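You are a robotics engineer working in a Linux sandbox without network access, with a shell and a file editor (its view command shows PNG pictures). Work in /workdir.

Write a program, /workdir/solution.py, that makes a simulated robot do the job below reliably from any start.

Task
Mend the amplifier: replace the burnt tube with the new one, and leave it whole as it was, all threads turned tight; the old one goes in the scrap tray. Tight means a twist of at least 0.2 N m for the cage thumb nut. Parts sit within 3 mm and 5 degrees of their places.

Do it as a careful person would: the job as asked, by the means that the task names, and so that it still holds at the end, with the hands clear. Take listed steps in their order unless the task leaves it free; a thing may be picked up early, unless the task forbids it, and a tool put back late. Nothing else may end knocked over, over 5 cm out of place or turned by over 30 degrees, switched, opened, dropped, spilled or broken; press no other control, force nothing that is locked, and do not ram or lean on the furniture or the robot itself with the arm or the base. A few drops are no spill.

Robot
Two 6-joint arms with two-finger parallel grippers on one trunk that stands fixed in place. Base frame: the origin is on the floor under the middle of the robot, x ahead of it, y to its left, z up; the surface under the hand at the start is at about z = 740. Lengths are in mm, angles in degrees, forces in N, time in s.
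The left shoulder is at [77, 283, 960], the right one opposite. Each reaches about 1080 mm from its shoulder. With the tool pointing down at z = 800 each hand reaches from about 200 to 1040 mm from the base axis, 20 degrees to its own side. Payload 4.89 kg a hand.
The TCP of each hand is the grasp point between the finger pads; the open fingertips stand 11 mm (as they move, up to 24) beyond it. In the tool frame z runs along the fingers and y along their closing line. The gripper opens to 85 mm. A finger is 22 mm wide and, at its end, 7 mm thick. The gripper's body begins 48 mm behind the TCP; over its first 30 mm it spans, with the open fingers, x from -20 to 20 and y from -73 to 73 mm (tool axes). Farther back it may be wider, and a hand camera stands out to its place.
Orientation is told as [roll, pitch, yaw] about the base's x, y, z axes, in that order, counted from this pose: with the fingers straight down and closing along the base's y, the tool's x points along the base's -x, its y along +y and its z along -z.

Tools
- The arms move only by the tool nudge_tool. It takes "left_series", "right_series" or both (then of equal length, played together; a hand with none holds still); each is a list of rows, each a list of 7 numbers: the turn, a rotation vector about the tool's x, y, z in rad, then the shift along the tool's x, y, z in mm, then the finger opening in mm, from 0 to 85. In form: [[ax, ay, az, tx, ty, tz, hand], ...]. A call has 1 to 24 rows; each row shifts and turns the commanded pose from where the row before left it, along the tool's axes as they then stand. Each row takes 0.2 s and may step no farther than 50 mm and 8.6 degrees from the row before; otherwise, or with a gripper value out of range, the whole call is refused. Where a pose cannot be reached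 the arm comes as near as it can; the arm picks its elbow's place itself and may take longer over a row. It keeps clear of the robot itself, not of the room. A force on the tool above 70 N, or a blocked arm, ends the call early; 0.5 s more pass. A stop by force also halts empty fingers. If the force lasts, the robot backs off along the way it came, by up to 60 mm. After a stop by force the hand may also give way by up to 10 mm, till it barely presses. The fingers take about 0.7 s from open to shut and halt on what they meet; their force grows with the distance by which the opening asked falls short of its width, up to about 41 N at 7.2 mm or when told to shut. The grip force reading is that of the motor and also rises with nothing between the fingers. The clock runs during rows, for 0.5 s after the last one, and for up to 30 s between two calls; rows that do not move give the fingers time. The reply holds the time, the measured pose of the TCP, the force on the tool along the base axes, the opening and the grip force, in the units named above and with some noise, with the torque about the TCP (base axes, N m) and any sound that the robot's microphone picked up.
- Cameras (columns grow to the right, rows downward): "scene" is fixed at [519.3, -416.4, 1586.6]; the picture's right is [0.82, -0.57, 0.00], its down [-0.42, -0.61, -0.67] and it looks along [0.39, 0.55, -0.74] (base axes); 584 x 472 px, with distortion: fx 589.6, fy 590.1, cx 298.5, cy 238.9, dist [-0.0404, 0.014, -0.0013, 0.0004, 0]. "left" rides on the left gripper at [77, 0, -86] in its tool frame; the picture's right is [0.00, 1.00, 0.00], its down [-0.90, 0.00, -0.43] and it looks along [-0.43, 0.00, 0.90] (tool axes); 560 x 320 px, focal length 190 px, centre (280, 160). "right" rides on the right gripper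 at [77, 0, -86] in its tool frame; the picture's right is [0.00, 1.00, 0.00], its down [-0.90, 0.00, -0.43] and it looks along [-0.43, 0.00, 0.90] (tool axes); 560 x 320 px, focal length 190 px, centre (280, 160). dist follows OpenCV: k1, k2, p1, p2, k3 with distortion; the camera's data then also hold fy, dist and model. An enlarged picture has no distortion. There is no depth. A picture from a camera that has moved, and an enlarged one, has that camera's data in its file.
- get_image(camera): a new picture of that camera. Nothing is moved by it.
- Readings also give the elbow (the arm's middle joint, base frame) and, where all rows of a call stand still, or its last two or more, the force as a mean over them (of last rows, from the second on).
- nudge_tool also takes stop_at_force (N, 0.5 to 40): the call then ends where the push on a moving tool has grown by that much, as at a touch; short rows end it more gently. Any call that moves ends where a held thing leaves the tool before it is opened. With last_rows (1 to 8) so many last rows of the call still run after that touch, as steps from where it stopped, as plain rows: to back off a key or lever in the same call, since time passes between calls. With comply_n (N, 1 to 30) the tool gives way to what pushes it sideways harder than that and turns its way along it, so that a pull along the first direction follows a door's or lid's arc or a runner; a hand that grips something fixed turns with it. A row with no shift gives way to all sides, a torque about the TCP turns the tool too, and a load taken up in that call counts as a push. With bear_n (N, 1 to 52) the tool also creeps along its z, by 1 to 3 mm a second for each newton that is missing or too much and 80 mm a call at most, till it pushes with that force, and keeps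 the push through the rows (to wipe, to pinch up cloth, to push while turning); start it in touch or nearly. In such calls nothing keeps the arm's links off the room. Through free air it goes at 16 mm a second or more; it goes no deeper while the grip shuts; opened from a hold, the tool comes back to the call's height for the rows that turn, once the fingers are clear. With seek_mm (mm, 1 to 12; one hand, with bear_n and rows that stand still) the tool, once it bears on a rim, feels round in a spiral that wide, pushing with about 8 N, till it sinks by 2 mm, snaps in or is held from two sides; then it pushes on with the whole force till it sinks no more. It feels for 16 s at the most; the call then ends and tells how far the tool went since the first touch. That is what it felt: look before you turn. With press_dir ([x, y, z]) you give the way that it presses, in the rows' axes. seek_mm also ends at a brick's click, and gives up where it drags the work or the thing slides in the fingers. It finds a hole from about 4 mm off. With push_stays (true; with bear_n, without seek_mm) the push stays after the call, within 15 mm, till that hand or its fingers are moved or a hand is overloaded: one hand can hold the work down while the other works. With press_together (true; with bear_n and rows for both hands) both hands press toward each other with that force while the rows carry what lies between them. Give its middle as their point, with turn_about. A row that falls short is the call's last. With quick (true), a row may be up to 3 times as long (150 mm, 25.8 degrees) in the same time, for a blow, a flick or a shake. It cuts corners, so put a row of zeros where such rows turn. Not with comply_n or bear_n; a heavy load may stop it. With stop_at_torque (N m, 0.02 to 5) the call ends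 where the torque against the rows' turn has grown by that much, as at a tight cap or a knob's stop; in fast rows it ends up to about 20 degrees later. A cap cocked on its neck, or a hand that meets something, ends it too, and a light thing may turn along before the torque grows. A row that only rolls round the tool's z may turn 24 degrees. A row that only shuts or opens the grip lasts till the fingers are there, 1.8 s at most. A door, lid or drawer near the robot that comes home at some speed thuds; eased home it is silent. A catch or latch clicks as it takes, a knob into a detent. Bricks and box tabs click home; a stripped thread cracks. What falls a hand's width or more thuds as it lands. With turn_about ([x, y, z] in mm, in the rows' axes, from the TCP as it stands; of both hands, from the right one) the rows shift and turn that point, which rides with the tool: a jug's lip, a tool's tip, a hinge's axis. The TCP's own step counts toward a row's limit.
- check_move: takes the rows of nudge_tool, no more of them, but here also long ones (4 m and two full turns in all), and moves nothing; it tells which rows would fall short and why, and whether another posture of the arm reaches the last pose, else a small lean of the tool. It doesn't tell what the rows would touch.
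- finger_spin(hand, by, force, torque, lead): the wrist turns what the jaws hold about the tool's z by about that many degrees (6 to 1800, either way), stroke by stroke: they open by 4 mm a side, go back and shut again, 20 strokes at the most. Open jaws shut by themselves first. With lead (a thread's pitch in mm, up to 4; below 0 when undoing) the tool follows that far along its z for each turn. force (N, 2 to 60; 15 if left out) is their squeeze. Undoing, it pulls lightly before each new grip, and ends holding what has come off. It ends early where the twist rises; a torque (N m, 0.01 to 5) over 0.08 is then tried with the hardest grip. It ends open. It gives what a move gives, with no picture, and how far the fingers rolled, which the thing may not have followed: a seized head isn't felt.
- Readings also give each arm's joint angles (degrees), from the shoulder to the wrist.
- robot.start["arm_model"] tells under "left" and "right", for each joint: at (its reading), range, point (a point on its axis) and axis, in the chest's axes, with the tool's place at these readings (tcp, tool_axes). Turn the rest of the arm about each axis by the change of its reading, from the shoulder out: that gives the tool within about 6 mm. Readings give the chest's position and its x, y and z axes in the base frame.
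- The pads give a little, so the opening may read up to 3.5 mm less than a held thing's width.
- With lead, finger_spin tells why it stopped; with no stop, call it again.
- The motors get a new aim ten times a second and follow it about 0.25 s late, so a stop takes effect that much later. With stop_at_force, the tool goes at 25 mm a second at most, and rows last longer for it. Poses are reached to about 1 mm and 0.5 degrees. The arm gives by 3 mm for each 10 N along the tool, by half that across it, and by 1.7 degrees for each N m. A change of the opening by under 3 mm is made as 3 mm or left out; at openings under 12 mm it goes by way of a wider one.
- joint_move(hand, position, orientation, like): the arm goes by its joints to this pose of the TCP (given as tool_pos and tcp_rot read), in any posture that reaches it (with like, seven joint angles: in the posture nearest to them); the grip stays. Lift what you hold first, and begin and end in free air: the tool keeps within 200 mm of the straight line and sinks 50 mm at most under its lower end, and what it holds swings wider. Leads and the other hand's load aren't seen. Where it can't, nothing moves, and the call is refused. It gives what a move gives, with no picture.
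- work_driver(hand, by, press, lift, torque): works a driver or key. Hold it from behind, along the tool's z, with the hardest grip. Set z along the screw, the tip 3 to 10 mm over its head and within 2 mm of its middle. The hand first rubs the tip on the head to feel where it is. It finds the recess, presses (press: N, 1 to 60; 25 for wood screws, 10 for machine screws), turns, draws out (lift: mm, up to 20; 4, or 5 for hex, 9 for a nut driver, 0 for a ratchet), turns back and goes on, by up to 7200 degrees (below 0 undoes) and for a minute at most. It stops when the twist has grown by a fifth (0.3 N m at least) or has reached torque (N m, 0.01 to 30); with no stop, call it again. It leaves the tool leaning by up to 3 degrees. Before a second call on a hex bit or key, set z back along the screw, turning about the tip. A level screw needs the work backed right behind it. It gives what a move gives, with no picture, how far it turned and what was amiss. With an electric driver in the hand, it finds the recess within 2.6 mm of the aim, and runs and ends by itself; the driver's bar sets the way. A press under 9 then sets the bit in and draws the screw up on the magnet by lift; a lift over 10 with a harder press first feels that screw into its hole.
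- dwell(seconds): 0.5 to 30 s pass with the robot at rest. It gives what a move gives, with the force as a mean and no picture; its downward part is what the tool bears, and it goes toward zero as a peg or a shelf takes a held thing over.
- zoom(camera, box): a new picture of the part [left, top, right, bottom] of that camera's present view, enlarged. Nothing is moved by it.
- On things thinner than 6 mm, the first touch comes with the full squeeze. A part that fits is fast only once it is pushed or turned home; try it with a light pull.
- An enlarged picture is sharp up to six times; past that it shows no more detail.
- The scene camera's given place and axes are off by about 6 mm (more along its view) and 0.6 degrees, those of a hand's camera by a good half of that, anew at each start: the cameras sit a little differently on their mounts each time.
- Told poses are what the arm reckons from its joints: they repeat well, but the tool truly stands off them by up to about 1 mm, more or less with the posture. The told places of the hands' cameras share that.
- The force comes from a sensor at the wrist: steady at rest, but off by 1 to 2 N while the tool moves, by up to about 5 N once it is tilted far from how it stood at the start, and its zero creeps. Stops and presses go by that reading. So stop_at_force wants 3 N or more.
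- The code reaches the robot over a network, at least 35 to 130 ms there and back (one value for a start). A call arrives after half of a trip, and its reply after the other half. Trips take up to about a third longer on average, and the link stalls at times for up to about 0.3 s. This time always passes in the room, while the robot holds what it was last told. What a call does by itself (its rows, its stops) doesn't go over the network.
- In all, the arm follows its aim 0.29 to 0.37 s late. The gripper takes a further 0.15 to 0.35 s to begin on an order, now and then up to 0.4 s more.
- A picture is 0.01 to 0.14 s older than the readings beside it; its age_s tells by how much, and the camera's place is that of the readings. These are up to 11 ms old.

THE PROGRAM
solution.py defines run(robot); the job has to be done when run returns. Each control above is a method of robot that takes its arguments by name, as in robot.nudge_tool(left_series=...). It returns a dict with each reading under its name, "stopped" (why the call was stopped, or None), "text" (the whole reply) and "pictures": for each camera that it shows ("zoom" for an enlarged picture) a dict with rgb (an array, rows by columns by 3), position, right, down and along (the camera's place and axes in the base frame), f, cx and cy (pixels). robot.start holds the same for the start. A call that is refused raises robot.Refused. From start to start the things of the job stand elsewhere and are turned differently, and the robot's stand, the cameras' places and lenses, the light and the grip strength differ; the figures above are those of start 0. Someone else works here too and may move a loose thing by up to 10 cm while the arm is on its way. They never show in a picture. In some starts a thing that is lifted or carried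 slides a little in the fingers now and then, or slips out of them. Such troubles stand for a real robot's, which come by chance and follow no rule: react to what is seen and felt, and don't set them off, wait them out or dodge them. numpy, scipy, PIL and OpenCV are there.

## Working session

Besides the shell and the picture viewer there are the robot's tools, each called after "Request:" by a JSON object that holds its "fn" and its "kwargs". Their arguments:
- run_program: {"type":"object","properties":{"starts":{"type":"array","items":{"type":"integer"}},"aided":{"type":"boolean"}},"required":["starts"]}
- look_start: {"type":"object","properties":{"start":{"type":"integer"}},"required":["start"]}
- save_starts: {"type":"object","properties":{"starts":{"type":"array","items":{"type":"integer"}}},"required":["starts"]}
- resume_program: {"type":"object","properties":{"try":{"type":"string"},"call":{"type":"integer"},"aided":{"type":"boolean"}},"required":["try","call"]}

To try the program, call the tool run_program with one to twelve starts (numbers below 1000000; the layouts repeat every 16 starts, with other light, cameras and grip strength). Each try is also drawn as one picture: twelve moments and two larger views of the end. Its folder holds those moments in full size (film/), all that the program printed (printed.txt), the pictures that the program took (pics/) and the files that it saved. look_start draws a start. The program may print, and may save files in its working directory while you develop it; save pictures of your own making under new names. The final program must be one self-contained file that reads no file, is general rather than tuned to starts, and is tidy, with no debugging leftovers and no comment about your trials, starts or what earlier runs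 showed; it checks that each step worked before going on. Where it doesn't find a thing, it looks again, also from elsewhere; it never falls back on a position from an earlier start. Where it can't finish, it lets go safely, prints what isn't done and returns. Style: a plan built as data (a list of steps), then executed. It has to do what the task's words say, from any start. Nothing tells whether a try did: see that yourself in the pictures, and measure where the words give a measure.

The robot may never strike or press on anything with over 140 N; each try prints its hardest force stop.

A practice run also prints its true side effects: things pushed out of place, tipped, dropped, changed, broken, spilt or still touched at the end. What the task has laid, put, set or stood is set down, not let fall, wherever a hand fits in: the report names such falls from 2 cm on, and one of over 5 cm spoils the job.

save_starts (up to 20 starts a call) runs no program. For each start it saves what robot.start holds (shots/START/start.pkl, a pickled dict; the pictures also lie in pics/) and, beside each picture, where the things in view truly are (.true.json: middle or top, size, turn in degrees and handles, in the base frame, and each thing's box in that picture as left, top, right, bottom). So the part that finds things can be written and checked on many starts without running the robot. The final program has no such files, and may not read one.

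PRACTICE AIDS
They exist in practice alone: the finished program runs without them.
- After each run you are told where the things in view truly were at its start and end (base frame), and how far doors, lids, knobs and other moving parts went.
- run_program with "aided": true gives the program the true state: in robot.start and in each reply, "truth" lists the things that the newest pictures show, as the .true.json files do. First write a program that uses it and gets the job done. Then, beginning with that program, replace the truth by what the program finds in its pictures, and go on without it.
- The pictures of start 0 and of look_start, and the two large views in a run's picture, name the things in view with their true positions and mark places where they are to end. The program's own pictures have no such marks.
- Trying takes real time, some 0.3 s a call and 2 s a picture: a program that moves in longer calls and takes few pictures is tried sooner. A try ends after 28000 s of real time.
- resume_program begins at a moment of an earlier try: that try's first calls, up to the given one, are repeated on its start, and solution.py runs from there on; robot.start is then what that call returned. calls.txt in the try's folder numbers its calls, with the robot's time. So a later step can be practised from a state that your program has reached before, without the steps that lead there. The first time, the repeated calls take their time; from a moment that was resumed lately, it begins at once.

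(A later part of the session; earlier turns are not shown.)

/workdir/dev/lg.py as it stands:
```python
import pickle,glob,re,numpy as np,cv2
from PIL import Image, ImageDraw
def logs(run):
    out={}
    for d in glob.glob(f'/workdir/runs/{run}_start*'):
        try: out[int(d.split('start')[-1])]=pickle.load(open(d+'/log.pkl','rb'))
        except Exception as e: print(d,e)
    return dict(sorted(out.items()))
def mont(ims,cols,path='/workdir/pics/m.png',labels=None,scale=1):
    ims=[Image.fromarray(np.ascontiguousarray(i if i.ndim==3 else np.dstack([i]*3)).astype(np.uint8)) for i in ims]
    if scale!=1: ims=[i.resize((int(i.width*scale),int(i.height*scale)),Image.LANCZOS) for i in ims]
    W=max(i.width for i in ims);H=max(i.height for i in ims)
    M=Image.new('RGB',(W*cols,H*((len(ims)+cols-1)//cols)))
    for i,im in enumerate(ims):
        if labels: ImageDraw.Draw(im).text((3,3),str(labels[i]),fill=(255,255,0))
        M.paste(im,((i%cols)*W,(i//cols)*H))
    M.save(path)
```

```bash
cd /workdir; cat dev/build.sh; ls dev; cat dev/rep.py; cat dev/shim*.py 2>/dev/null | head -150
```

```text
#!/bin/bash
# build.sh final | dev ["python settings, e.g. STOP_AT='x'; FAULT=0.4"]
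cd /workdir; cat src/[a-f]_*.py > solution.py
if [ "$1" = dev ]; then cat dev/shim.py >> solution.py; [ -n "$2" ] && echo "$2" >> solution.py; fi
python3 -m py_compile solution.py && wc -l solution.py
base.py
build.sh
coll.py
e1.py
e10.py
e2.py
e3.py
e4.py
e5.py
e6.py
e7.py
e8.py
e9.py
ed.py
flip.py
flip2.py
flip3.py
hold_scan.py
hold_test.py
ik_scan.py
lg.py
mk.sh
mont.py
off.py
patches.npy
peek.py
plan_test.py
r.sh
reach.py
rep.py
sets.pkl
shim.py
t.py
t1.py
t2.py
t3.py
t4.py
t5.py
t6.py
t7.py
tr.py
v.py
import sys,pickle,glob,re,numpy as np,cv2
sys.path.insert(0,'/workdir/dev')
from lg import *
S={}
exec(''.join(open(f).read() for f in sorted(glob.glob('/workdir/src/[a-f]_*.py'))),S) if False else None
def src():
    import types; m=types.ModuleType('sol'); sys.modules['sol']=m
    exec(''.join(open(f).read() for f in sorted(glob.glob('/workdir/src/[a-f]_*.py'))),m.__dict__); return m
def view(m,d):
    p=dict(d['picture']); p['rgb']=cv2.imdecode(p['rgb'],1)
    v=m.View(p,d['tool_axes'],np.zeros(6),d['gains']); v.position=d['position']; v.axes=d['axes']; v.hidden=cv2.imdecode(d['hidden'],0); return v
TN={'NUT':'cage thumb nut','NUT_ON_EDGE':'cage thumb nut','CAGE':'black tube cage','CAGE_ON_SIDE':'black tube cage','CAN':'red screening can','CAN_LYING':'red screening can','TRAY':'amp scrap','BURNT_TUBE':'burnt tube','NEW_TUBE':'new tube','left nut':'cage thumb nut','right nut':'cage thumb nut','cage':'black tube cage','can':'red screening can','tray':'amp scrap','burnt tube':'burnt tube','new tube':'new tube'}
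def true_of(e):
    c=[t for t in (e['truth'] or []) if t['name']==TN.get(e['name'])]
    if not c: return None
    return min(c,key=lambda t:np.linalg.norm(np.array(t.get('centre',t.get('top')))[:2]-e['guess'][:2]))
def calls(l,a=0,b=1e9):
    for e in l:
        if not a<=e['n']<=b: continue
        if e['t']=='step': print('==',e['what'],e['clock'])
        elif e['t']=='call' and 'pos' in e: print(e['n'],e['clock'],e['hand'][0],list(e['args'].values()),e['pos'],e['rot'],'F',e['F'],'T',e['T'][2],'w',e['w'],(e['stopped'] or '')[:60],' '.join(e['extra'])[:100])
        elif e['t']=='measure':
            t=true_of(e); print('   measure',e['name'],e['guess'].round(1),'->',None if e['raw'] is None else [np.round(x,2) for x in e['raw']],'ok' if e['out'] else 'NONE',t and (t.get('centre',t.get('top')),t['yaw'],t.get('tilt')))
        elif e['t']=='spots': print('   spots',e['args'][2],[p[:2].round() for p in e['out'][:4]])
        elif e['t']=='slip': print('   SLIP'); [print('      ',t['name'],t.get('centre',t.get('top')),t['yaw'],t.get('tilt')) for t in e['truth']]
        elif e['t']=='trouble': print('   TROUBLE',e['text'],'/'.join(e['where']))
        elif e['t']=='cal': print('   cal',e['hand'],e['mount'].round(2),e['marks'].round(2).tolist(),e['count'])
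if __name__=='__main__':
    L=logs(sys.argv[1]); calls(L[int(sys.argv[2])],*map(float,sys.argv[3:]))


# ---- development logging (not part of the final program)
import pickle as _pk, traceback as _tb, time as _tm
LOG = []
FAULT = 0.0; FAULT_ONLY = None; NO_PUSH = False; FAULT_SEED = 0; FAULT_ROWS = (3, 30); FAULT_NEAR = None
_B = [None]; _STEP = ['']
class _Rec:
    def __init__(s, robot):
        s._r = robot; s.start = robot.start; s.Refused = robot.Refused; s.truth = {}; s.clock = 0; s.n = 0; s.last_truth = None
        s.rng = np.random.default_rng([int(abs(sum(robot.start['left_tool_pos']) * 10)), int(np.asarray(robot.start['pictures']['scene']['rgb']).sum()), FAULT_SEED])
        s.hold = None; s.left = None; s.done = set()
    def raw(s, name, **k):
        r = getattr(s._r, name)(**k); s.n += 1; s.clock = r.get('clock', s.clock)
        if 'truth' in r: s.last_truth = r['truth']
        e = dict(t='call', n=s.n, name=name, clock=s.clock, args={a: (len(b) if a.endswith('series') else b) for a, b in k.items()})
        for h in ('left', 'right'):
            if h + '_series' in k:
                e.update(hand=h, pos=r[h+'_tool_pos'], rot=r[h+'_tcp_rot'], F=r[h+'_force'], T=r[h+'_ft_torque'], w=r[h+'_width'], stopped=r['stopped'],
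                         extra=[l for l in r['text'].split('\n') if 'allow a turn' not in l and not l.startswith(('left_', 'right_', 'chest', 'clock', 'stopped'))])
        LOG.append(e)
        return r
    def landed(s, r, fake):
        t = None
        if 'truth' in r:
            s.raw('dwell', seconds=1.5); t = s.raw('get_image', camera='scene')['truth']
        LOG.append(dict(t='slip', n=s.n, truth=t or [], fake=fake))
    def nudge_tool(s, **k):
        key = [a for a in k if a.endswith('series')][0]; hand = key[:-7]; arm = getattr(_B[0], hand); rows = k[key]; hold = arm.hold
        if hold is not s.hold:
            s.hold = hold; s.left = None
            if hold and _STEP[0] not in s.done and (not FAULT_ONLY or any(w in _STEP[0] for w in FAULT_ONLY)) and s.rng.random() < FAULT:
                s.left = int(s.rng.integers(*FAULT_ROWS))
                if FAULT_NEAR: s.near = s.rng.uniform(*FAULT_NEAR)
        if FAULT_NEAR and hold and s.left is not None and not hold.thing.fitted and len(k) == 1:
            p, A = arm.pose; dist = lambda p, A: apart(p + A @ hold.middle, hold.thing.home) - s.near; s.left = 999
            for i, row in enumerate(rows):
                q, B = p + A @ row[3:6], A @ Rotation.from_rotvec(row[:3]).as_matrix(); a, b = dist(p, A), dist(q, B)
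                if a * b < 0 and row[6] == 0:
                    f = a / (a - b); w = hold.width + 9; s.left = None; s.done.add(_STEP[0])
                    s.raw('nudge_tool', **{key: rows[:i] + [[f * x for x in row[:6]] + [0.]]})
                    s.raw('nudge_tool', **{key: [[0.] * 6 + [w]] * 2})
                    r = dict(s.raw('nudge_tool', **{key: [[0.] * 7]})); r['stopped'] = 'the held thing left the tool (injected)'; s.landed(r, True); return r
                p, A = q, B
        if hold and s.left is not None and not hold.thing.fitted and len(k) == 1:
            for i, row in enumerate(rows):
                if np.linalg.norm(row[3:6]) > 5 and row[6] == 0:
                    s.left -= 1
                    if s.left < 0:
                        s.left = None; s.done.add(_STEP[0]); w = hold.width + 9
                        s.raw('nudge_tool', **{key: rows[:i] + [row[:6] + [w], [0.] * 6 + [w], [0.] * 6 + [w]]})
                        r = s.raw('nudge_tool', **{key: [[0.] * 7]})
                        if r[hand + '_width'] < hold.width - 6:
                            r = dict(r); r['stopped'] = 'the held thing left the tool (injected)'; s.landed(r, True); return r
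                        return s.raw('nudge_tool', **{key: rows[i + 1:] or [[0.] * 7]})
        r = s.raw('nudge_tool', **k)
        if 'left the tool' in (r.get('stopped') or ''): s.landed(r, False)
        return r
    def __getattr__(s, name):
        return lambda **k: s.raw(name, **k)
def _pack(v):
    p = dict(v.picture); p['rgb'] = cv2.imencode('.png', np.asarray(p['rgb']))[1]
    return dict(picture=p, tool_axes=v.tool_axes, gains=v.gains, position=v.position, axes=v.axes, hidden=cv2.imencode('.png', v.hidden)[1])
_run, _carry, _measure, _spots, _cal, _fp, _fd, _pd, _let = run, carry_out, Kind.measure, spots, Arm.calibrate, fit_pattern, fit_disc, Arm.push_down, Bench.let_go
_R = [None]; _raw = [None]
_KN = {id(v): k for k, v in list(globals().items()) if isinstance(v, Kind)}
def fit_pattern(*a):
    _raw[0] = _fp(*a); return _raw[0]
def fit_disc(*a):
    _raw[0] = _fd(*a); return _raw[0]
def _m(self, view, guess, reach):
    out = _measure(self, view, guess, reach)
    LOG.append(dict(t='measure', n=_R[0].n, name=_KN[id(self)], view=_pack(view), guess=guess.copy(), reach=reach, out=out, raw=_raw[0], truth=_R[0].last_truth))
    return out
Kind.measure = _m
def spots(view, middle, half, name, size):
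    out = _spots(view, middle, half, name, size)
    LOG.append(dict(t='spots', n=_R[0].n, view=_pack(view), args=(middle.copy(), half, name, size), out=out, truth=_R[0].last_truth))
    return out
def _c(self, sightings, marks):
    out = _cal(self, sightings, marks)
    LOG.append(dict(t='cal', n=_R[0].n, hand=self.hand, mount=self.mount, marks=out, count=len(sightings)))
    return out
Arm.calibrate = _c
_co, _ro, _gg = Bench.chassis_offset, Bench.roughness, green_gaps
def green_gaps(view, points, outward):
    out = _gg(view, points, outward); LOG.append(dict(t='gaps', n=_R[0].n, view=_pack(view), points=points, outward=outward, out=out)); return out
def _o(self):
    out = _co(self); LOG.append(dict(t='offset', n=_R[0].n, out=out, origin=self.origin, heading=self.heading, truth=_R[0].last_truth)); return out
Bench.chassis_offset = _o
def _r(self, *a):
    out = _ro(self, *a); LOG.append(dict(t='rough', n=_R[0].n, out=out, truth=_R[0].last_truth)); return out
Bench.roughness = _r
def _p(self, slack):
    return self.snapped if NO_PUSH and self.hold else _pd(self, slack)
Arm.push_down = _p
def _state(bench):
    return dict(origin=bench.origin, heading=bench.heading, things={k: (t.middle, t.heading, t.home, t.fitted, t.astray, _KN[id(t.kind)]) for k, t in bench.things.items()},
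                arms={h.hand: (h.mount, h.gains, h.aim, h.opening) for h in (bench.left, bench.right)})
def _l(self):
    import sys
    e = sys.exc_info()
    LOG.append(dict(t='trouble', n=_R[0].n, text=str(e[1]), where=[f.name for f in _tb.extract_tb(e[2])][1:], state=_state(self)))
    return _let(self)
Bench.let_go = _l
def carry_out(robot, bench, what, *a):
    _B[0] = bench; _STEP[0] = what
    LOG.append(dict(t='step', n=robot.n, what=what, clock=robot.clock, cpu=_tm.process_time(), state=_state(bench)))
    if STOP_AT and what == STOP_AT: raise SystemExit
    return _carry(robot, bench, what, *a)
STOP_AT = None
def run(robot):
    _R[0] = _Rec(robot)
    try: _run(_R[0])
    except SystemExit: print('stopped before', STOP_AT)
    except Exception: print(_tb.format_exc()[-1200:])
    _pk.dump(LOG, open('log.pkl', 'wb'))
```

```bash
cd /workdir; sed -n 285,358p src/e_bench.py
```

```text
                                     loss="soft_l1", f_scale=0.3)
        agreeing = np.abs(slopes @ fit.x - gaps) < 1.5
        if min(agreeing[:len(front)].sum(), agreeing[len(front):].sum()) < 10:
            raise Trouble("the edges of the chassis do not show")
        return fit.x

    # ---- taking

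    def check_hold(self, arm):
        """Notes where the held thing has fallen, if it is gone from the fingers."""
        hold = arm.hold
        if hold and (arm.dropped or arm.read("width") < hold.width - 6):
            thing, place, arm.hold = hold.thing, arm.pose[0] + arm.pose[1] @ hold.middle, None
            thing.fitted, thing.astray = False, True
            thing.middle = self.resting_at(thing.kind, place)
            if apart(place, thing.home) < 25:
                self.mark_fitted(thing)
            raise Trouble(f"the {thing.name} has slipped from the fingers")

    def grasp(self, arm, thing, position, axes, width=None, own_axes=None):
        """Comes up to a pose along the fingers and shuts them on the thing."""
        width = width or thing.kind.width
        before = position - APPROACH * axes[:, 2]
        self.travel(arm, before, axes, width + thing.kind.margin)
        arm.settle(before, axes)
        if arm.feel(position, 5) and np.linalg.norm(arm.pose[0] - position) > 3:
            arm.follow([(before, axes)])
            raise Missed(f"the fingers met something on the way to the {thing.name}")
        position, axes = arm.pose
        arm.grip(0.0)
        if arm.read("width") < 3:
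            thing.misses.append(thing.middle)
        if abs(arm.read("width") - width + 0.8) > 3:
            arm.grip(width + thing.kind.margin)
            arm.follow([(before, axes)])
            raise Missed(f"the fingers missed the {thing.name}")
        arm.hold, arm.dropped = thing.held_from(position, axes, width, own_axes), False
        thing.misses.clear()

    def pick(self, arm, thing, options, width=None):
        """Grasps a loose thing in the best of these poses."""
        hand = arm.points((width or thing.kind.width) + thing.kind.margin)
        swept = np.vstack([hand, hand - [0, 0, APPROACH / 2], hand - [0, 0, APPROACH]])
        try:
            pose = self.choose(arm, options, swept, 3.0, self.blocks(thing), 45)
        except NoRoom:
            thing.astray = True
            raise
        self.grasp(arm, thing, *pose, width)

    def grips(self, arm, thing, turns, leans=(0,), rolls=(0,), slides=(0,), width=None):
        """(cost, position, axes) for gripping a loose thing from above."""
        reach, yaw = fingertip_reach(width or thing.kind.width), angles_of(arm.aim[1])[2]
        for turn, lean, roll in itertools.product(turns, leans, rolls):
            axes = attitude(thing.heading + turn, lean, roll)
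            effort = abs(wrapped(thing.heading + turn - yaw)) / 500 + abs(lean) / 25 + abs(roll) / 20
            for slide, (rank, depth) in itertools.product(slides, enumerate(thing.kind.depths)):
                position = thing.middle + slide * toward(thing.heading) + (depth - reach) * axes[:, 2]
                yield effort + abs(slide) / thing.kind.radius * 4 + rank / 2, position, axes

    def pick_upright(self, arm, thing):
        """Takes a loose nut, can or cage squarely from above."""
        self.find(arm, thing, yaw=self.heading + (90 if thing.kind.disc else 0))
        if thing.kind.righting:
            thing.astray = True
            raise Trouble(f"the {thing.name} has fallen over")
        self.pick(arm, thing, self.grips(arm, thing, range(0, 360, 30 if thing.kind.disc else 180)))

    def pick_anyhow(self, arm, thing):
        """Takes a loose thing, leaning as its neighbours ask, and by its ends if hemmed in."""
        kind, leans = thing.kind, range(-30, 31, 10)
        turns = range(0, 360, 30 if kind.disc else 180)
        rolls = range(-24, 25, 8) if kind.rolls else (0,)
        slides = np.unique(np.linspace(-1, 1, 9) * min(kind.half[0], 45))
```

```bash
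cd /workdir; cat runs/041_start1635/calls.txt | sed -n 104,160p | awk '{printf "%s %s %s; ", $1,$2,$4}'; echo; ls runs/041_start1635/pics | tr '\n' ' '; echo; echo; cat runs/041_start1628/calls.txt | sed -n 200,400p | awk '{printf "%s %s %s; ", $1,$2,substr($4,1,1)}'; echo;  ls runs/041_start1628/pics | grep png | tr '\n' ' '
```

```text
104 286.0 nudge_tool; 105 287.6 nudge_tool; 106 290.5 nudge_tool; 107 293.0 nudge_tool; 108 294.8 nudge_tool; 109 296.2 nudge_tool; 110 297.1 nudge_tool; 111 298.4 nudge_tool; 112 300.4 nudge_tool; 113 302.9 nudge_tool; 114 304.4 nudge_tool; 115 305.8 nudge_tool; 116 306.7 nudge_tool; 117 308.0 nudge_tool; 118 309.9 nudge_tool; 119 312.4 nudge_tool; 120 313.8 nudge_tool; 121 315.1 nudge_tool; 122 316.0 nudge_tool; 123 317.4 nudge_tool; 124 319.3 nudge_tool; 125 321.8 nudge_tool; 126 323.3 nudge_tool; 127 324.7 nudge_tool; 128 325.6 nudge_tool; 129 326.9 nudge_tool; 130 328.8 nudge_tool; 131 331.4 nudge_tool; 132 332.9 nudge_tool; 133 334.2 nudge_tool; 134 335.1 nudge_tool; 135 336.5 nudge_tool; 136 338.4 nudge_tool; 137 340.9 nudge_tool; 138 342.4 nudge_tool; 139 343.8 nudge_tool; 140 344.7 nudge_tool; 141 346.0 nudge_tool; 142 347.9 nudge_tool; 143 350.5 nudge_tool; 144 351.8 nudge_tool; 145 353.1 nudge_tool; 146 354.0 nudge_tool; 147 355.6 nudge_tool; 148 357.5 nudge_tool; 149 360.0 nudge_tool; 150 361.5 nudge_tool; 151 362.8 nudge_tool; 152 363.7 nudge_tool; 153 365.1 nudge_tool; 154 367.0 nudge_tool; 155 369.7 nudge_tool; 156 371.2 nudge_tool; 157 372.5 nudge_tool; 158 373.4 nudge_tool; 159 374.9 nudge_tool; 160 380.5 nudge_tool; 
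000_left.json 000_left.png 000_right.json 000_right.png 000_scene.json 000_scene.png 004_left.json 004_left.png 005_zoom.json 005_zoom.png 006_zoom.json 006_zoom.png 008_zoom.json 008_zoom.png 011_zoom.json 011_zoom.png 013_zoom.json 013_zoom.png 016_zoom.json 016_zoom.png 018_zoom.json 018_zoom.png 021_zoom.json 021_zoom.png 023_zoom.json 023_zoom.png 026_zoom.json 026_zoom.png 028_zoom.json 028_zoom.png 031_zoom.json 031_zoom.png 037_right.json 037_right.png 040_zoom.json 040_zoom.png 044_zoom.json 044_zoom.png 047_zoom.json 047_zoom.png 049_zoom.json 049_zoom.png 052_zoom.json 052_zoom.png 054_zoom.json 054_zoom.png 057_zoom.json 057_zoom.png 059_zoom.json 059_zoom.png 063_right.json 063_right.png 066_zoom.json 066_zoom.png 068_right.json 068_right.png 071_zoom.json 071_zoom.png 073_zoom.json 073_zoom.png 

200 504.8 z; 201 507.6 n; 202 510.1 n; 203 511.6 n; 204 516.9 n; 205 518.8 n; 206 519.9 n; 207 521.0 n; 208 522.2 n; 209 523.3 n; 210 524.4 n; 211 525.4 n; 212 526.5 n; 213 527.6 n; 214 528.7 n; 215 529.8 n; 216 530.9 n; 217 532.1 n; 218 533.2 n; 219 534.3 n; 220 535.5 n; 221 536.5 n; 222 537.6 n; 223 538.6 n; 224 539.8 n; 225 540.9 n; 226 542.1 n; 227 543.2 n; 228 544.3 n; 229 545.8 n; 230 546.9 n; 231 548.0 n; 232 549.2 n; 233 550.3 n; 234 551.4 n; 235 552.8 n; 236 553.9 n; 237 555.0 n; 238 556.1 n; 239 557.2 n; 240 558.5 n; 241 559.6 n; 242 560.7 n; 243 561.9 n; 244 563.0 n; 245 564.1 n; 246 565.3 n; 247 566.4 n; 248 567.5 n; 249 568.8 n; 250 569.9 n; 251 571.0 n; 252 572.2 n; 253 573.3 n; 254 574.4 n; 255 575.7 n; 256 576.8 n; 257 577.9 n; 258 579.1 n; 259 580.2 n; 260 581.4 n; 261 582.6 n; 262 583.7 n; 263 584.8 n; 264 586.1 n; 265 587.2 n; 266 588.3 n; 267 589.6 n; 268 590.7 n; 269 591.8 n; 270 593.0 n; 271 594.1 n; 272 595.2 n; 273 596.4 n; 274 597.5 n; 275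 598.6 n; 276 599.9 n; 277 601.0 n; 278 602.1 n; 279 603.4 n; 280 604.5 n; 281 605.6 n; 282 606.8 n; 283 607.9 n; 284 609.0 n; 285 610.1 n; 286 611.4 n; 287 612.5 n; 288 613.6 n; 289 614.9 n; 290 616.0 n; 291 617.1 n; 292 618.3 n; 293 619.4 n; 294 620.5 n; 295 621.8 n; 296 622.9 n; 297 624.0 n; 298 625.3 n; 299 626.4 n; 300 627.5 n; 301 628.8 n; 302 629.9 n; 303 631.0 n; 304 632.2 n; 305 633.3 n; 306 634.4 n; 307 635.7 n; 308 636.8 n; 309 637.9 n; 310 639.1 n; 311 640.2 n; 312 641.3 n; 313 642.6 n; 314 643.7 n; 315 644.8 n; 316 645.9 n; 317 647.0 n; 318 648.1 n; 319 649.2 n; 320 650.4 n; 321 651.5 n; 322 652.6 n; 323 653.8 n; 324 655.0 n; 325 656.1 n; 326 657.2 n; 327 658.3 n; 328 659.5 n; 329 660.6 n; 330 661.7 n; 331 662.8 n; 332 664.0 n; 333 665.1 n; 334 666.2 n; 335 667.3 n; 336 668.5 n; 337 669.6 n; 338 670.8 n; 339 671.9 n; 340 673.1 n; 341 674.2 n; 342 675.3 n; 343 676.4 n; 344 677.7 n; 345 678.8 n; 346 679.9 n; 347 681.0 n; 348 682.2 n; 349 683.3 n; 350 684.4 n; 351 685.5 n; 352 686.8 n; 353 687.8 n; 354 688.9 n; 355 690.0 n; 356 691.2 n; 357 692.4 n; 358 693.5 n; 359 694.5 n; 360 695.8 n; 361 696.9 n; 362 698.0 n; 363 699.1 n; 364 700.3 n; 365 701.4 n; 366 702.5 n; 367 703.6 n; 368 704.9 n; 369 706.0 n; 370 707.1 n; 371 708.2 n; 372 709.3 n; 373 710.5 n; 374 711.6 n; 375 712.8 n; 376 713.9 n; 377 715.1 n; 378 716.2 n; 379 717.3 n; 380 718.4 n; 381 719.6 n; 382 720.8 n; 383 721.9 n; 384 727.4 n; 385 730.2 n; 386 731.5 n; 387 733.0 n; 388 737.5 n; 389 737.6 z; 390 742.0 n; 391 742.1 z; 392 746.9 n; 393 746.9 g; 394 751.2 n; 395 751.3 z; 396 753.7 n; 397 753.7 z; 398 756.7 n; 399 758.5 n; 400 759.6 n; 
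000_left.png 000_right.png 000_scene.png 004_left.png 005_zoom.png 006_zoom.png 008_zoom.png 011_zoom.png 013_zoom.png 016_zoom.png 018_zoom.png 021_zoom.png 023_zoom.png 026_zoom.png 028_zoom.png 031_zoom.png 037_right.png 039_zoom.png 043_zoom.png 046_zoom.png 048_zoom.png 051_zoom.png 053_zoom.png 056_zoom.png 058_zoom.png 062_right.png 065_zoom.png 067_right.png 070_zoom.png 072_zoom.png 208_zoom.png 211_zoom.png 221_zoom.png 223_zoom.png 226_zoom.png 239_zoom.png 241_zoom.png 437_zoom.png 439_zoom.png 441_left.png 443_zoom.png 445_zoom.png 451_zoom.png 453_zoom.png 458_zoom.png 460_zoom.png 465_zoom.png 467_zoom.png 474_zoom.png 476_zoom.png 482_zoom.png 484_zoom.png 490_zoom.png 493_zoom.png 500_zoom.png 502_zoom.png 507_zoom.png 509_zoom.png 
```

```bash
cd /workdir; dev/build.sh dev
```

```text
1668 solution.py
```

Request:
{"fn": "run_program", "kwargs": {"starts": [1628,1635], "aided": true}}

```text
start 1628: the program ran to its end; ended at 803 s after 303 calls; force stops 0; side effects: none; picture: runs/042_start1628/film.png
truly, at the start (base frame, mm): black tube cage middle [870.0, 140.0, 836.0], turned -90.0 degrees; new tube middle [744.0, -60.0, 751.0], turned -11.0 degrees; cage thumb nut middle [870.0, 214.0, 879.0], turned -90.0 degrees; cage thumb nut middle [870.0, 66.0, 879.0], turned -90.0 degrees; amp scrap top [933.0, -105.0, 755.0], turned 82.0 degrees
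truly, at the end (base frame, mm): black tube cage middle [870.0, 140.0, 836.0], turned -90.0 degrees; new tube middle [870.0, 140.0, 829.0], turned -75.0 degrees; red screening can middle [870.0, 140.0, 833.0], turned -90.0 degrees; cage thumb nut middle [870.0, 214.0, 879.0], turned -158.0 degrees; cage thumb nut middle [870.0, 66.0, 879.0], turned -172.0 degrees; burnt tube middle [934.0, -104.0, 766.0], turned 0.0 degrees; amp scrap top [933.0, -105.0, 755.0], turned 82.0 degrees
The amplifier is mended.

start 1635: the program ran to its end; ended at 875 s after 318 calls; force stops 0; side effects: none; picture: runs/042_start1635/film.png
truly, at the start (base frame, mm): black tube cage middle [870.0, 190.0, 836.0], turned -90.0 degrees; new tube middle [829.0, 30.0, 762.0], turned -16.0 degrees; red screening can middle [870.0, 190.0, 833.0], turned -90.0 degrees; cage thumb nut middle [870.0, 264.0, 879.0], turned -90.0 degrees; cage thumb nut middle [870.0, 116.0, 879.0], turned -90.0 degrees; amp scrap top [960.0, -100.0, 755.0], turned -90.0 degrees
truly, at the end (base frame, mm): black tube cage middle [871.0, 190.0, 836.0], turned -90.0 degrees; new tube middle [871.0, 190.0, 829.0], turned 156.0 degrees; red screening can middle [871.0, 190.0, 833.0], turned -90.0 degrees; cage thumb nut middle [871.0, 264.0, 879.0], turned 148.0 degrees; cage thumb nut middle [871.0, 116.0, 879.0], turned -172.0 degrees; burnt tube middle [966.0, -101.0, 765.0], turned -179.0 degrees; amp scrap top [961.0, -100.0, 755.0], turned -90.0 degrees
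lay the burnt tube in the scrap tray: the fingers missed the burnt tube
The amplifier is mended.
```

```bash
cd /workdir; cat > solution.py <<'EOF'
import numpy as np
def show(tag,r):
    print(tag,np.round(r['left_tool_pos'],1),np.round(r['left_tcp_rot'],1),'F',r['left_force'],'T',r['left_ft_torque'],'w',r['left_width'],r.get('stopped'))
def run(robot):
    r=robot.start; show('start',r); print(r['text'][:900])
    t=robot.get_image(camera='scene')
    for x in t.get('truth',[]): print({k:v for k,v in x.items() if k in('name','centre','top','yaw','tilt')})
    robot.get_image(camera='left')
EOF
```

```text
(no output)
```

Request:
{"fn": "resume_program", "kwargs": {"try": "041_start1635", "call": 105, "aided": true}}

```text
start 1635: the program ran to its end; ended at 288 s after 2 calls; force stops 0; side effects: none; picture: runs/043_start1635/film.png
truly, at the start (base frame, mm): black tube cage middle [870.0, 190.0, 836.0], turned -90.0 degrees; new tube middle [829.0, 30.0, 762.0], turned -16.0 degrees; red screening can middle [870.0, 190.0, 833.0], turned -90.0 degrees; cage thumb nut middle [870.0, 264.0, 879.0], turned -90.0 degrees; cage thumb nut middle [870.0, 116.0, 879.0], turned -90.0 degrees; amp scrap top [960.0, -100.0, 755.0], turned -90.0 degrees
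truly, at the end (base frame, mm): black tube cage middle [870.0, 190.0, 836.0], turned -90.0 degrees; new tube middle [830.0, 29.0, 762.0], turned -16.0 degrees; red screening can middle [870.0, 190.0, 833.0], turned -90.0 degrees; cage thumb nut middle [756.0, 500.0, 746.0], turned 157.0 degrees; cage thumb nut middle [870.0, 116.0, 885.0], turned 150.0 degrees; amp scrap top [960.0, -100.0, 755.0], turned -90.0 degrees; amplifier chassis middle [895.0, 190.0, 818.0], turned -90.0 degrees; amplifier repair board middle [940.0, 190.0, 751.0], turned -90.0 degrees; scrap tray middle [960.0, -100.0, 765.0], turned -90.0 degrees; tube amplifier leaflet middle [1191.0, 166.0, 873.0], turned -90.0 degrees
start [869.1 115.8 933.6] [-1.000e-01  4.000e-01  1.385e+02] F [-0.7, 0.0, -0.7] T [0.01, -0.1, 0.0] w 0.0 stopped in row 6 (left hand): the held thing left the tool; the commanded pose is now the measured one
clock: 287.6
left_tool_pos: [869.1, 115.8, 933.6]
left_tcp_rot: [-0.1, 0.4, 138.5]
left_force: [-0.7, 0.0, -0.7]
left_ft_torque: [0.01, -0.1, 0.0]
left_width: 0.0
left_grasp_force: 37.7
left_joint angles: [11.7, 58.0, 0.0, 33.5, 91.8, 89.9, 150.1]
left_elbow: [412.1, 340.0, 1185.0]
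right_tool_pos: [500.4, -379.7, 982.2]
right_tcp_rot: [0.0, -0.1, 0.3]
right_force: [0.1, -0.3, 0.2]
right_ft_torque: [0.04, 0.02, 0.0]
right_width: 85.1
right_grasp_force: 0.0
right_joint angles: [-12.4, -5.0, 0.0, 119.0, 114.0, 90.0, -12.7]
right_elbow: [24.9, -404.9, 1383.1]
left joints allow a turn about the tool's z of: [320.0, -20.0]
chest position: [-0.1, -0.0, 959.9]
chest axes: [[1.0, 0.0, 0.0], [0.0, 1.0, 0.0], [0.0, 0.0, 1.0]]
stopped in row 6 (left hand): the held thing left the tool; the commanded pose is now the measured one
{'name': 'black tube cage', 'centre': [870.0, 190.0, 836.0], 'yaw': -90.0, 'tilt': 0}
{'name': 'new tube', 'centre': [830.0, 29.0, 762.0], 'yaw': -16.0, 'tilt': 90}
{'name': 'red screening can', 'centre': [870.0, 190.0, 833.0], 'yaw': -90.0, 'tilt': 0}
{'name': 'cage thumb nut', 'centre': [756.0, 500.0, 746.0], 'yaw': 157.0, 'tilt': 0}
{'name': 'cage thumb nut', 'centre': [870.0, 116.0, 885.0], 'yaw': 150.0, 'tilt': 0}
{'name': 'amp scrap', 'top': [960.0, -100.0, 755.0], 'yaw': -90.0}
{'name': 'amplifier chassis', 'centre': [895.0, 190.0, 818.0], 'yaw': -90.0, 'tilt': 0}
{'name': 'amplifier repair board', 'centre': [940.0, 190.0, 751.0], 'yaw': -90.0, 'tilt': 0}
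{'name': 'scrap tray', 'centre': [960.0, -100.0, 765.0], 'yaw': -90.0, 'tilt': 0}
{'name': 'tube amplifier leaflet', 'centre': [1191.0, 166.0, 873.0], 'yaw': -90.0, 'tilt': 0}
```

Request:
{"fn": "resume_program", "kwargs": {"try": "041_start1635", "call": 110, "aided": true}}

```text
start 1635: the program ran to its end; ended at 297 s after 2 calls; force stops 0; side effects: amp nut1 is still touched; picture: runs/044_start1635/film.png
truly, at the start (base frame, mm): black tube cage middle [870.0, 190.0, 836.0], turned -90.0 degrees; new tube middle [829.0, 30.0, 762.0], turned -16.0 degrees; red screening can middle [870.0, 190.0, 833.0], turned -90.0 degrees; cage thumb nut middle [870.0, 264.0, 879.0], turned -90.0 degrees; cage thumb nut middle [870.0, 116.0, 879.0], turned -90.0 degrees; amp scrap top [960.0, -100.0, 755.0], turned -90.0 degrees
truly, at the end (base frame, mm): black tube cage middle [870.0, 190.0, 836.0], turned -90.0 degrees; new tube middle [830.0, 29.0, 762.0], turned -16.0 degrees; red screening can middle [870.0, 190.0, 833.0], turned -90.0 degrees; cage thumb nut middle [756.0, 500.0, 746.0], turned 157.0 degrees; cage thumb nut middle [870.0, 116.0, 885.0], turned 159.0 degrees; amp scrap top [960.0, -100.0, 755.0], turned -90.0 degrees; amplifier chassis middle [895.0, 190.0, 818.0], turned -90.0 degrees; amplifier repair board middle [940.0, 190.0, 751.0], turned -90.0 degrees; scrap tray middle [960.0, -100.0, 765.0], turned -90.0 degrees; tube amplifier leaflet middle [1191.0, 166.0, 873.0], turned -90.0 degrees
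start [870.  116.  900.7] [ 0.2  0.1 89.7] F [-0.3, -1.2, -1.0] T [0.09, -0.06, 0.04] w 23.9 None
clock: 297.1
left_tool_pos: [870.0, 116.0, 900.7]
left_tcp_rot: [0.2, 0.1, 89.7]
left_force: [-0.3, -1.2, -1.0]
left_ft_torque: [0.09, -0.06, 0.04]
left_width: 23.9
left_grasp_force: 48.3
left_joint angles: [11.6, 59.2, 0.0, 35.9, 94.9, 89.9, 101.3]
left_elbow: [416.1, 340.0, 1178.0]
right_tool_pos: [500.4, -379.7, 982.1]
right_tcp_rot: [0.0, -0.1, 0.3]
right_force: [0.0, -0.4, 0.0]
right_ft_torque: [0.07, 0.02, 0.0]
right_width: 85.1
right_grasp_force: 0.0
right_joint angles: [-12.4, -5.0, 0.0, 119.0, 114.0, 90.0, -12.7]
right_elbow: [24.9, -404.9, 1383.1]
left joints allow a turn about the tool's z of: [270.0, -70.0]
chest position: [-0.1, -0.0, 959.9]
chest axes: [[1.0, 0.0, 0.0], [0.0, 1.0, 0.0], [0.0, 0.0, 1.0]]
{'name': 'black tube cage', 'centre': [870.0, 190.0, 836.0], 'yaw': -90.0, 'tilt': 0}
{'name': 'new tube', 'centre': [830.0, 29.0, 762.0], 'yaw': -16.0, 'tilt': 90}
{'name': 'red screening can', 'centre': [870.0, 190.0, 833.0], 'yaw': -90.0, 'tilt': 0}
{'name': 'cage thumb nut', 'centre': [756.0, 500.0, 746.0], 'yaw': 157.0, 'tilt': 0}
{'name': 'cage thumb nut', 'centre': [870.0, 116.0, 885.0], 'yaw': 159.0, 'tilt': 0}
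{'name': 'amp scrap', 'top': [960.0, -100.0, 755.0], 'yaw': -90.0}
{'name': 'amplifier chassis', 'centre': [895.0, 190.0, 818.0], 'yaw': -90.0, 'tilt': 0}
{'name': 'amplifier repair board', 'centre': [940.0, 190.0, 751.0], 'yaw': -90.0, 'tilt': 0}
{'name': 'scrap tray', 'centre': [960.0, -100.0, 765.0], 'yaw': -90.0, 'tilt': 0}
{'name': 'tube amplifier leaflet', 'centre': [1191.0, 166.0, 873.0], 'yaw': -90.0, 'tilt': 0}
```

Request:
{"fn": "resume_program", "kwargs": {"try": "041_start1628", "call": 205, "aided": true}}

```text
start 1628: the program ran to its end; ended at 519 s after 2 calls; force stops 0; side effects: amp tube is still touched; picture: runs/045_start1628/film.png
truly, at the start (base frame, mm): black tube cage middle [870.0, 140.0, 836.0], turned -90.0 degrees; new tube middle [744.0, -60.0, 751.0], turned -11.0 degrees; cage thumb nut middle [870.0, 214.0, 879.0], turned -90.0 degrees; cage thumb nut middle [870.0, 66.0, 879.0], turned -90.0 degrees; amp scrap top [933.0, -105.0, 755.0], turned 82.0 degrees
truly, at the end (base frame, mm): black tube cage middle [625.0, 370.0, 776.0], turned -90.0 degrees; new tube middle [871.0, 139.0, 830.0], turned -75.0 degrees; red screening can middle [734.0, 181.0, 771.0], turned -90.0 degrees; cage thumb nut middle [754.0, 450.0, 746.0], turned 153.0 degrees; burnt tube middle [934.0, -105.0, 766.0], turned -1.0 degrees; amp scrap top [933.0, -105.0, 755.0], turned 82.0 degrees; amplifier chassis middle [895.0, 140.0, 818.0], turned -90.0 degrees; amplifier repair board middle [940.0, 140.0, 751.0], turned -90.0 degrees; scrap tray middle [933.0, -105.0, 765.0], turned 82.0 degrees; tube amplifier leaflet middle [1199.0, 136.0, 873.0], turned -88.0 degrees
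start [853.8 140.  842.1] [ -0.1 -44.9   0.3] F [0.5, -0.2, -0.2] T [0.07, -0.11, 0.09] w 20.8 stopped in row 6 (left hand): the force on the tool changed by as much as was asked; the commanded pose now lies on the row's line, as far along as the tool got
clock: 518.8
left_tool_pos: [853.8, 140.0, 842.1]
left_tcp_rot: [-0.1, -44.9, 0.3]
left_force: [0.5, -0.2, -0.2]
left_ft_torque: [0.07, -0.11, 0.09]
left_width: 20.8
left_grasp_force: 39.6
left_joint angles: [12.9, 50.7, 0.0, 85.9, 180.8, 99.2, 9.4]
left_elbow: [379.1, 340.0, 1229.1]
right_tool_pos: [498.3, -378.9, 981.5]
right_tcp_rot: [-0.3, -0.2, -0.3]
right_force: [0.2, 0.5, 1.1]
right_ft_torque: [-0.05, 0.02, 0.0]
right_width: 84.8
right_grasp_force: 0.1
right_joint angles: [-12.2, -5.3, 0.0, 119.4, 114.3, 90.3, -11.9]
right_elbow: [23.1, -405.1, 1383.1]
left joints allow a turn about the tool's z of: [180.0, -160.0]
chest position: [0.0, 0.1, 959.9]
chest axes: [[1.0, 0.0, 0.0], [0.0, 1.0, 0.0], [0.0, 0.0, 1.0]]
stopped in row 6 (left hand): the force on the tool changed by as much as was asked; the commanded pose now lies on the row's line, as far along as the tool got
{'name': 'black tube cage', 'centre': [625.0, 370.0, 776.0], 'yaw': -90.0, 'tilt': 0}
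{'name': 'new tube', 'centre': [871.0, 139.0, 830.0], 'yaw': -75.0, 'tilt': 1}
{'name': 'red screening can', 'centre': [734.0, 181.0, 771.0], 'yaw': -90.0, 'tilt': 0}
{'name': 'cage thumb nut', 'centre': [754.0, 450.0, 746.0], 'yaw': 153.0, 'tilt': 0}
{'name': 'cage thumb nut', 'centre': [755.0, 290.0, 746.0], 'yaw': 147.0, 'tilt': 0}
{'name': 'burnt tube', 'centre': [934.0, -105.0, 766.0], 'yaw': -1.0, 'tilt': 90}
{'name': 'amp scrap', 'top': [933.0, -105.0, 755.0], 'yaw': 82.0}
{'name': 'amplifier chassis', 'centre': [895.0, 140.0, 818.0], 'yaw': -90.0, 'tilt': 0}
{'name': 'amplifier repair board', 'centre': [940.0, 140.0, 751.0], 'yaw': -90.0, 'tilt': 0}
{'name': 'scrap tray', 'centre': [933.0, -105.0, 765.0], 'yaw': 82.0, 'tilt': 0}
{'name': 'tube amplifier leaflet', 'centre': [1199.0, 136.0, 873.0], 'yaw': -88.0, 'tilt': 0}
```

```bash
cd /workdir; python3 dev/rep.py 042 1628 188 215 | cut -c1-230; python3 - <<'EOF'
import sys; sys.path.insert(0,'/workdir/dev')
from rep import *
l=logs('042')[1635]
st=[e for e in l if e['t']=='step']
print([(e['what'],e['n']) for e in st])
EOF
python3 dev/rep.py 042 1635 100 108 | cut -c1-200
```

```text
188 476.1 r [9] [661.1, -1.8, 804.7] [-0.4, -0.3, -89.7] F [0.5, -0.3, 0.3] T -0.01 w 20.8  
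189 477.2 r [2] [660.8, -0.8, 803.5] [-0.4, -0.3, -89.7] F [0.5, -0.4, 0.3] T 0.0 w 20.8  
190 480.0 r [24, 4.0] [660.6, -0.8, 767.5] [-0.4, -0.3, -89.7] F [0.3, 0.2, 1.2] T 0.01 w 20.8 stopped in row 11 (right hand): the force on the tool change 
191 481.3 r [1] [660.6, -0.8, 767.5] [-0.4, -0.3, -89.7] F [-0.1, 0.2, 1.0] T 0.01 w 30.4  
192 483.0 r [5] [660.7, -0.9, 812.9] [-0.4, -0.3, -89.7] F [0.9, 0.3, 0.4] T -0.03 w 30.4  
== check the amplifier's place 483.0
193 488.1 r [22] [500.1, -380.6, 980.0] [0.3, 0.0, 0.0] F [0.3, 0.2, 0.4] T 0.0 w 84.8  
194 493.6 l [24] [917.2, 141.6, 996.6] [0.2, -9.9, 0.4] F [-0.5, 0.1, -0.4] T 0.0 w 85.2  
195 494.5 l [1] [917.1, 141.8, 996.8] [0.2, -9.9, 0.4] F [-0.3, 0.2, -0.3] T 0.0 w 85.2  
== plug in the new tube 494.5
197 499.0 l [18] [661.2, 33.6, 789.3] [-0.1, 25.1, 90.3] F [-0.4, -0.3, 0.3] T 0.0 w 85.2  
   measure NEW_TUBE [ 6.605e+02 -3.000e-01  7.505e+02] -> [array([659.88,  -0.87, 750.47]), np.float64(89.0), np.float64(0.86)] ok ([660.0, 0.0, 750.0], 0.0, 90)
199 501.6 l [7] [661.7, 35.8, 790.2] [0.5, 45.1, 89.5] F [-0.3, -1.0, 0.5] T 0.0 w 30.4  
200 502.8 l [2] [660.4, 35.5, 790.7] [0.5, 45.0, 89.5] F [-0.5, -0.5, 0.4] T 0.02 w 30.4  
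201 505.2 l [9, 5] [660.7, 10.2, 765.6] [0.5, 45.0, 89.5] F [-0.5, -0.7, 0.7] T 0.03 w 30.4  
202 506.8 l [1] [660.7, 10.3, 765.6] [0.5, 45.0, 89.5] F [-0.7, -0.4, 0.8] T 0.05 w 20.8  
203 511.9 l [22] [854.9, 141.1, 857.8] [0.0, -45.0, 0.3] F [0.0, -0.4, -1.1] T 0.11 w 20.8  
204 513.9 l [8, 4.0] [855.0, 140.7, 840.2] [0.0, -45.0, 0.3] F [0.2, -0.9, -0.5] T 0.12 w 20.8 stopped in row 7 (left hand): the force on the tool changed  
205 515.4 l [4] [855.0, 140.8, 840.1] [-0.1, -45.2, 0.3] F [-0.7, -2.2, 4.1] T 0.11 w 20.8  
206 516.9 l [4] [855.0, 140.6, 839.9] [0.0, -45.5, 0.4] F [-0.1, -0.5, 9.0] T 0.13 w 20.8  
207 518.4 l [4] [855.0, 140.4, 839.7] [-0.1, -45.8, 0.4] F [-0.9, -0.5, 13.6] T 0.13 w 20.8  
208 519.9 l [4] [855.1, 140.8, 839.7] [-0.3, -46.0, 0.5] F [-2.2, -1.2, 16.6] T 0.08 w 20.8  
209 521.4 l [4] [854.8, 140.6, 838.8] [0.0, -45.9, 0.3] F [-2.9, -1.2, 22.8] T 0.09 w 20.8  heard: snap
210 522.5 l [2] [855.1, 140.5, 838.9] [0.2, -45.4, 0.0] F [-0.3, -3.3, -0.4] T 0.09 w 20.8  
211 523.6 l [1] [854.5, 141.7, 838.5] [-0.1, -44.7, 0.3] F [0.0, -0.5, -1.3] T 0.1 w 29.6  
212 525.1 l [4] [829.7, 141.5, 864.0] [-0.1, -44.7, 0.3] F [0.5, -0.7, -1.9] T 0.1 w 29.6  
== check the amplifier's place 525.1
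213 528.0 l [11] [916.9, 141.0, 997.6] [0.0, -9.9, 0.0] F [-0.2, -0.2, -0.4] T 0.0 w 84.8  
== put on the screening can 528.0
215 532.3 l [17] [735.3, 258.8, 855.4] [0.4, 0.2, 89.7] F [-0.5, 0.0, 0.0] T 0.01 w 84.8  
[('measure the amplifier', 0), ('note the edges of the chassis', 23), ('find the tray and the new tube', 25), ('undo the left nut', 55), ('undo the right nut', 85), ('take off the cage', 110), ('take off the screening can', 118), ('pull the burnt tube', 142), ('lay the burnt tube in the scrap tray', 167), ('fetch the new tube', 203), ("check the amplifier's place", 218), ('plug in the new tube', 220), ("check the amplifier's place", 233), ('put on the screening can', 235), ("check the amplifier's place", 251), ('put on the cage', 253), ('tighten the right nut', 262), ('tighten the left nut', 289), ('withdraw the hands', 317)]
100 272.9 l [13] [870.0, 115.6, 905.8] [0.0, 0.0, 138.5] F [-0.4, 0.4, 2.3] T -0.04 w 25.6  
101 278.2 l [16] [869.9, 115.6, 905.8] [-0.1, -0.1, -161.8] F [-1.3, 0.2, -0.6] T 0.0 w 23.9  
102 281.6 l [13] [869.8, 115.7, 906.7] [-0.2, 0.1, 138.7] F [-0.2, -0.3, 2.7] T -0.02 w 23.9  
103 287.1 l [16] [869.6, 115.6, 906.3] [0.2, 0.1, -161.4] F [-0.4, -0.8, -0.2] T -0.01 w 25.6  
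104 290.4 l [13] [869.8, 115.5, 906.5] [0.1, 0.0, 138.5] F [-0.6, 0.3, 0.1] T 0.0 w 25.6  
105 291.7 l [3] [869.9, 115.6, 910.3] [0.1, 0.0, 138.3] F [-0.8, 0.4, -0.9] T 0.0 w 25.6  
106 294.1 l [8, 12] [869.8, 115.4, 942.0] [0.1, 0.0, 138.3] F [-0.7, -0.6, -0.8] T 0.0 w 25.6  
107 298.1 l [16] [755.7, 340.2, 803.6] [-0.2, 0.0, 138.8] F [-0.2, 0.2, -0.2] T 0.02 w 25.6  
108 301.1 l [24, 4.0] [755.6, 340.0, 767.3] [-0.2, -0.1, 138.8] F [-0.3, -0.3, 1.4] T 0.01 w 25.6 stopped in row 12 (left hand): the force on the tool changed 
```

```bash
cd /workdir; cat > solution.py <<'EOF'
import numpy as np
def show(tag,r):
    print(tag,np.round(r['left_tool_pos'],1),np.round(r['left_tcp_rot'],1),'F',r['left_force'],'T',r['left_ft_torque'],'w',r['left_width'],r.get('stopped'))
def run(robot):
    r=robot.start; show('start',r)
    t=robot.get_image(camera='left')
    for x in t.get('truth',[]):
        if x['name'] in ('new tube','cage thumb nut'): print({k:v for k,v in x.items() if k in('name','centre','top','yaw','tilt')})
EOF
python3 - <<'EOF'
import cv2,numpy as np
d='/workdir/runs/041_start1628/pics/'
ims=[cv2.imread(d+f) for f in ['239_zoom.png','241_zoom.png','437_zoom.png','439_zoom.png','443_zoom.png','445_zoom.png','451_zoom.png','453_zoom.png','509_zoom.png']]
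ims=[cv2.resize(i,(420,240)) for i in ims]
cv2.imwrite('/tmp/m.png',np.vstack([np.hstack(ims[i:i+3]) for i in (0,3,6)]))
EOF
```

```text
(no output)
```

Request:
{"fn": "resume_program", "kwargs": {"try": "041_start1628", "call": 399, "aided": true}}

```text
start 1628: the program ran to its end; ended at 759 s after 1 calls; force stops 0; side effects: amp can is still touched; picture: runs/046_start1628/film.png
truly, at the start (base frame, mm): black tube cage middle [870.0, 140.0, 836.0], turned -90.0 degrees; new tube middle [744.0, -60.0, 751.0], turned -11.0 degrees; cage thumb nut middle [870.0, 214.0, 879.0], turned -90.0 degrees; cage thumb nut middle [870.0, 66.0, 879.0], turned -90.0 degrees; amp scrap top [933.0, -105.0, 755.0], turned 82.0 degrees
truly, at the end (base frame, mm): black tube cage middle [625.0, 370.0, 776.0], turned -90.0 degrees; new tube middle [675.0, 76.0, 751.0], turned 162.0 degrees; red screening can middle [734.0, 180.0, 772.0], turned -90.0 degrees; burnt tube middle [934.0, -105.0, 766.0], turned -1.0 degrees; amp scrap top [933.0, -105.0, 755.0], turned 82.0 degrees; amplifier chassis middle [896.0, 140.0, 818.0], turned -90.0 degrees; amplifier repair board middle [940.0, 140.0, 751.0], turned -90.0 degrees; scrap tray middle [933.0, -105.0, 765.0], turned 82.0 degrees
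start [681.6  97.9 780.7] [-0.3 44.8 72.1] F [-0.5, -1.2, 1.8] T [0.33, -0.11, 0.01] w 30.4 stopped in row 6 (left hand): the force on the tool changed by as much as was asked; the commanded pose now lies on the row's line, as far along as the tool got
{'name': 'new tube', 'centre': [675.0, 76.0, 751.0], 'yaw': 162.0, 'tilt': 90}
{'name': 'cage thumb nut', 'centre': [755.0, 290.0, 746.0], 'yaw': 147.0, 'tilt': 0}
```

Request:
{"fn": "resume_program", "kwargs": {"try": "041_start1635", "call": 111, "aided": true}}

```text
start 1635: the program ran to its end; ended at 299 s after 1 calls; force stops 0; side effects: none; picture: runs/047_start1635/film.png
truly, at the start (base frame, mm): black tube cage middle [870.0, 190.0, 836.0], turned -90.0 degrees; new tube middle [829.0, 30.0, 762.0], turned -16.0 degrees; red screening can middle [870.0, 190.0, 833.0], turned -90.0 degrees; cage thumb nut middle [870.0, 264.0, 879.0], turned -90.0 degrees; cage thumb nut middle [870.0, 116.0, 879.0], turned -90.0 degrees; amp scrap top [960.0, -100.0, 755.0], turned -90.0 degrees
truly, at the end (base frame, mm): black tube cage middle [870.0, 190.0, 836.0], turned -90.0 degrees; new tube middle [830.0, 29.0, 762.0], turned -16.0 degrees; red screening can middle [870.0, 190.0, 833.0], turned -90.0 degrees; cage thumb nut middle [756.0, 500.0, 746.0], turned 157.0 degrees; cage thumb nut middle [870.0, 116.0, 885.0], turned 160.0 degrees; amp scrap top [960.0, -100.0, 755.0], turned -90.0 degrees; amplifier chassis middle [895.0, 190.0, 818.0], turned -90.0 degrees; amplifier repair board middle [940.0, 190.0, 751.0], turned -90.0 degrees; scrap tray middle [960.0, -100.0, 765.0], turned -90.0 degrees; tube amplifier leaflet middle [1191.0, 166.0, 873.0], turned -90.0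 degrees
start [870.  116.  900.7] [ 0.2  0.1 90.2] F [-1.1, -0.3, -0.3] T [0.04, -0.17, 0.0] w 37.6 None
{'name': 'new tube', 'centre': [830.0, 29.0, 762.0], 'yaw': -16.0, 'tilt': 90}
{'name': 'cage thumb nut', 'centre': [756.0, 500.0, 746.0], 'yaw': 157.0, 'tilt': 0}
{'name': 'cage thumb nut', 'centre': [870.0, 116.0, 885.0], 'yaw': 160.0, 'tilt': 0}
```

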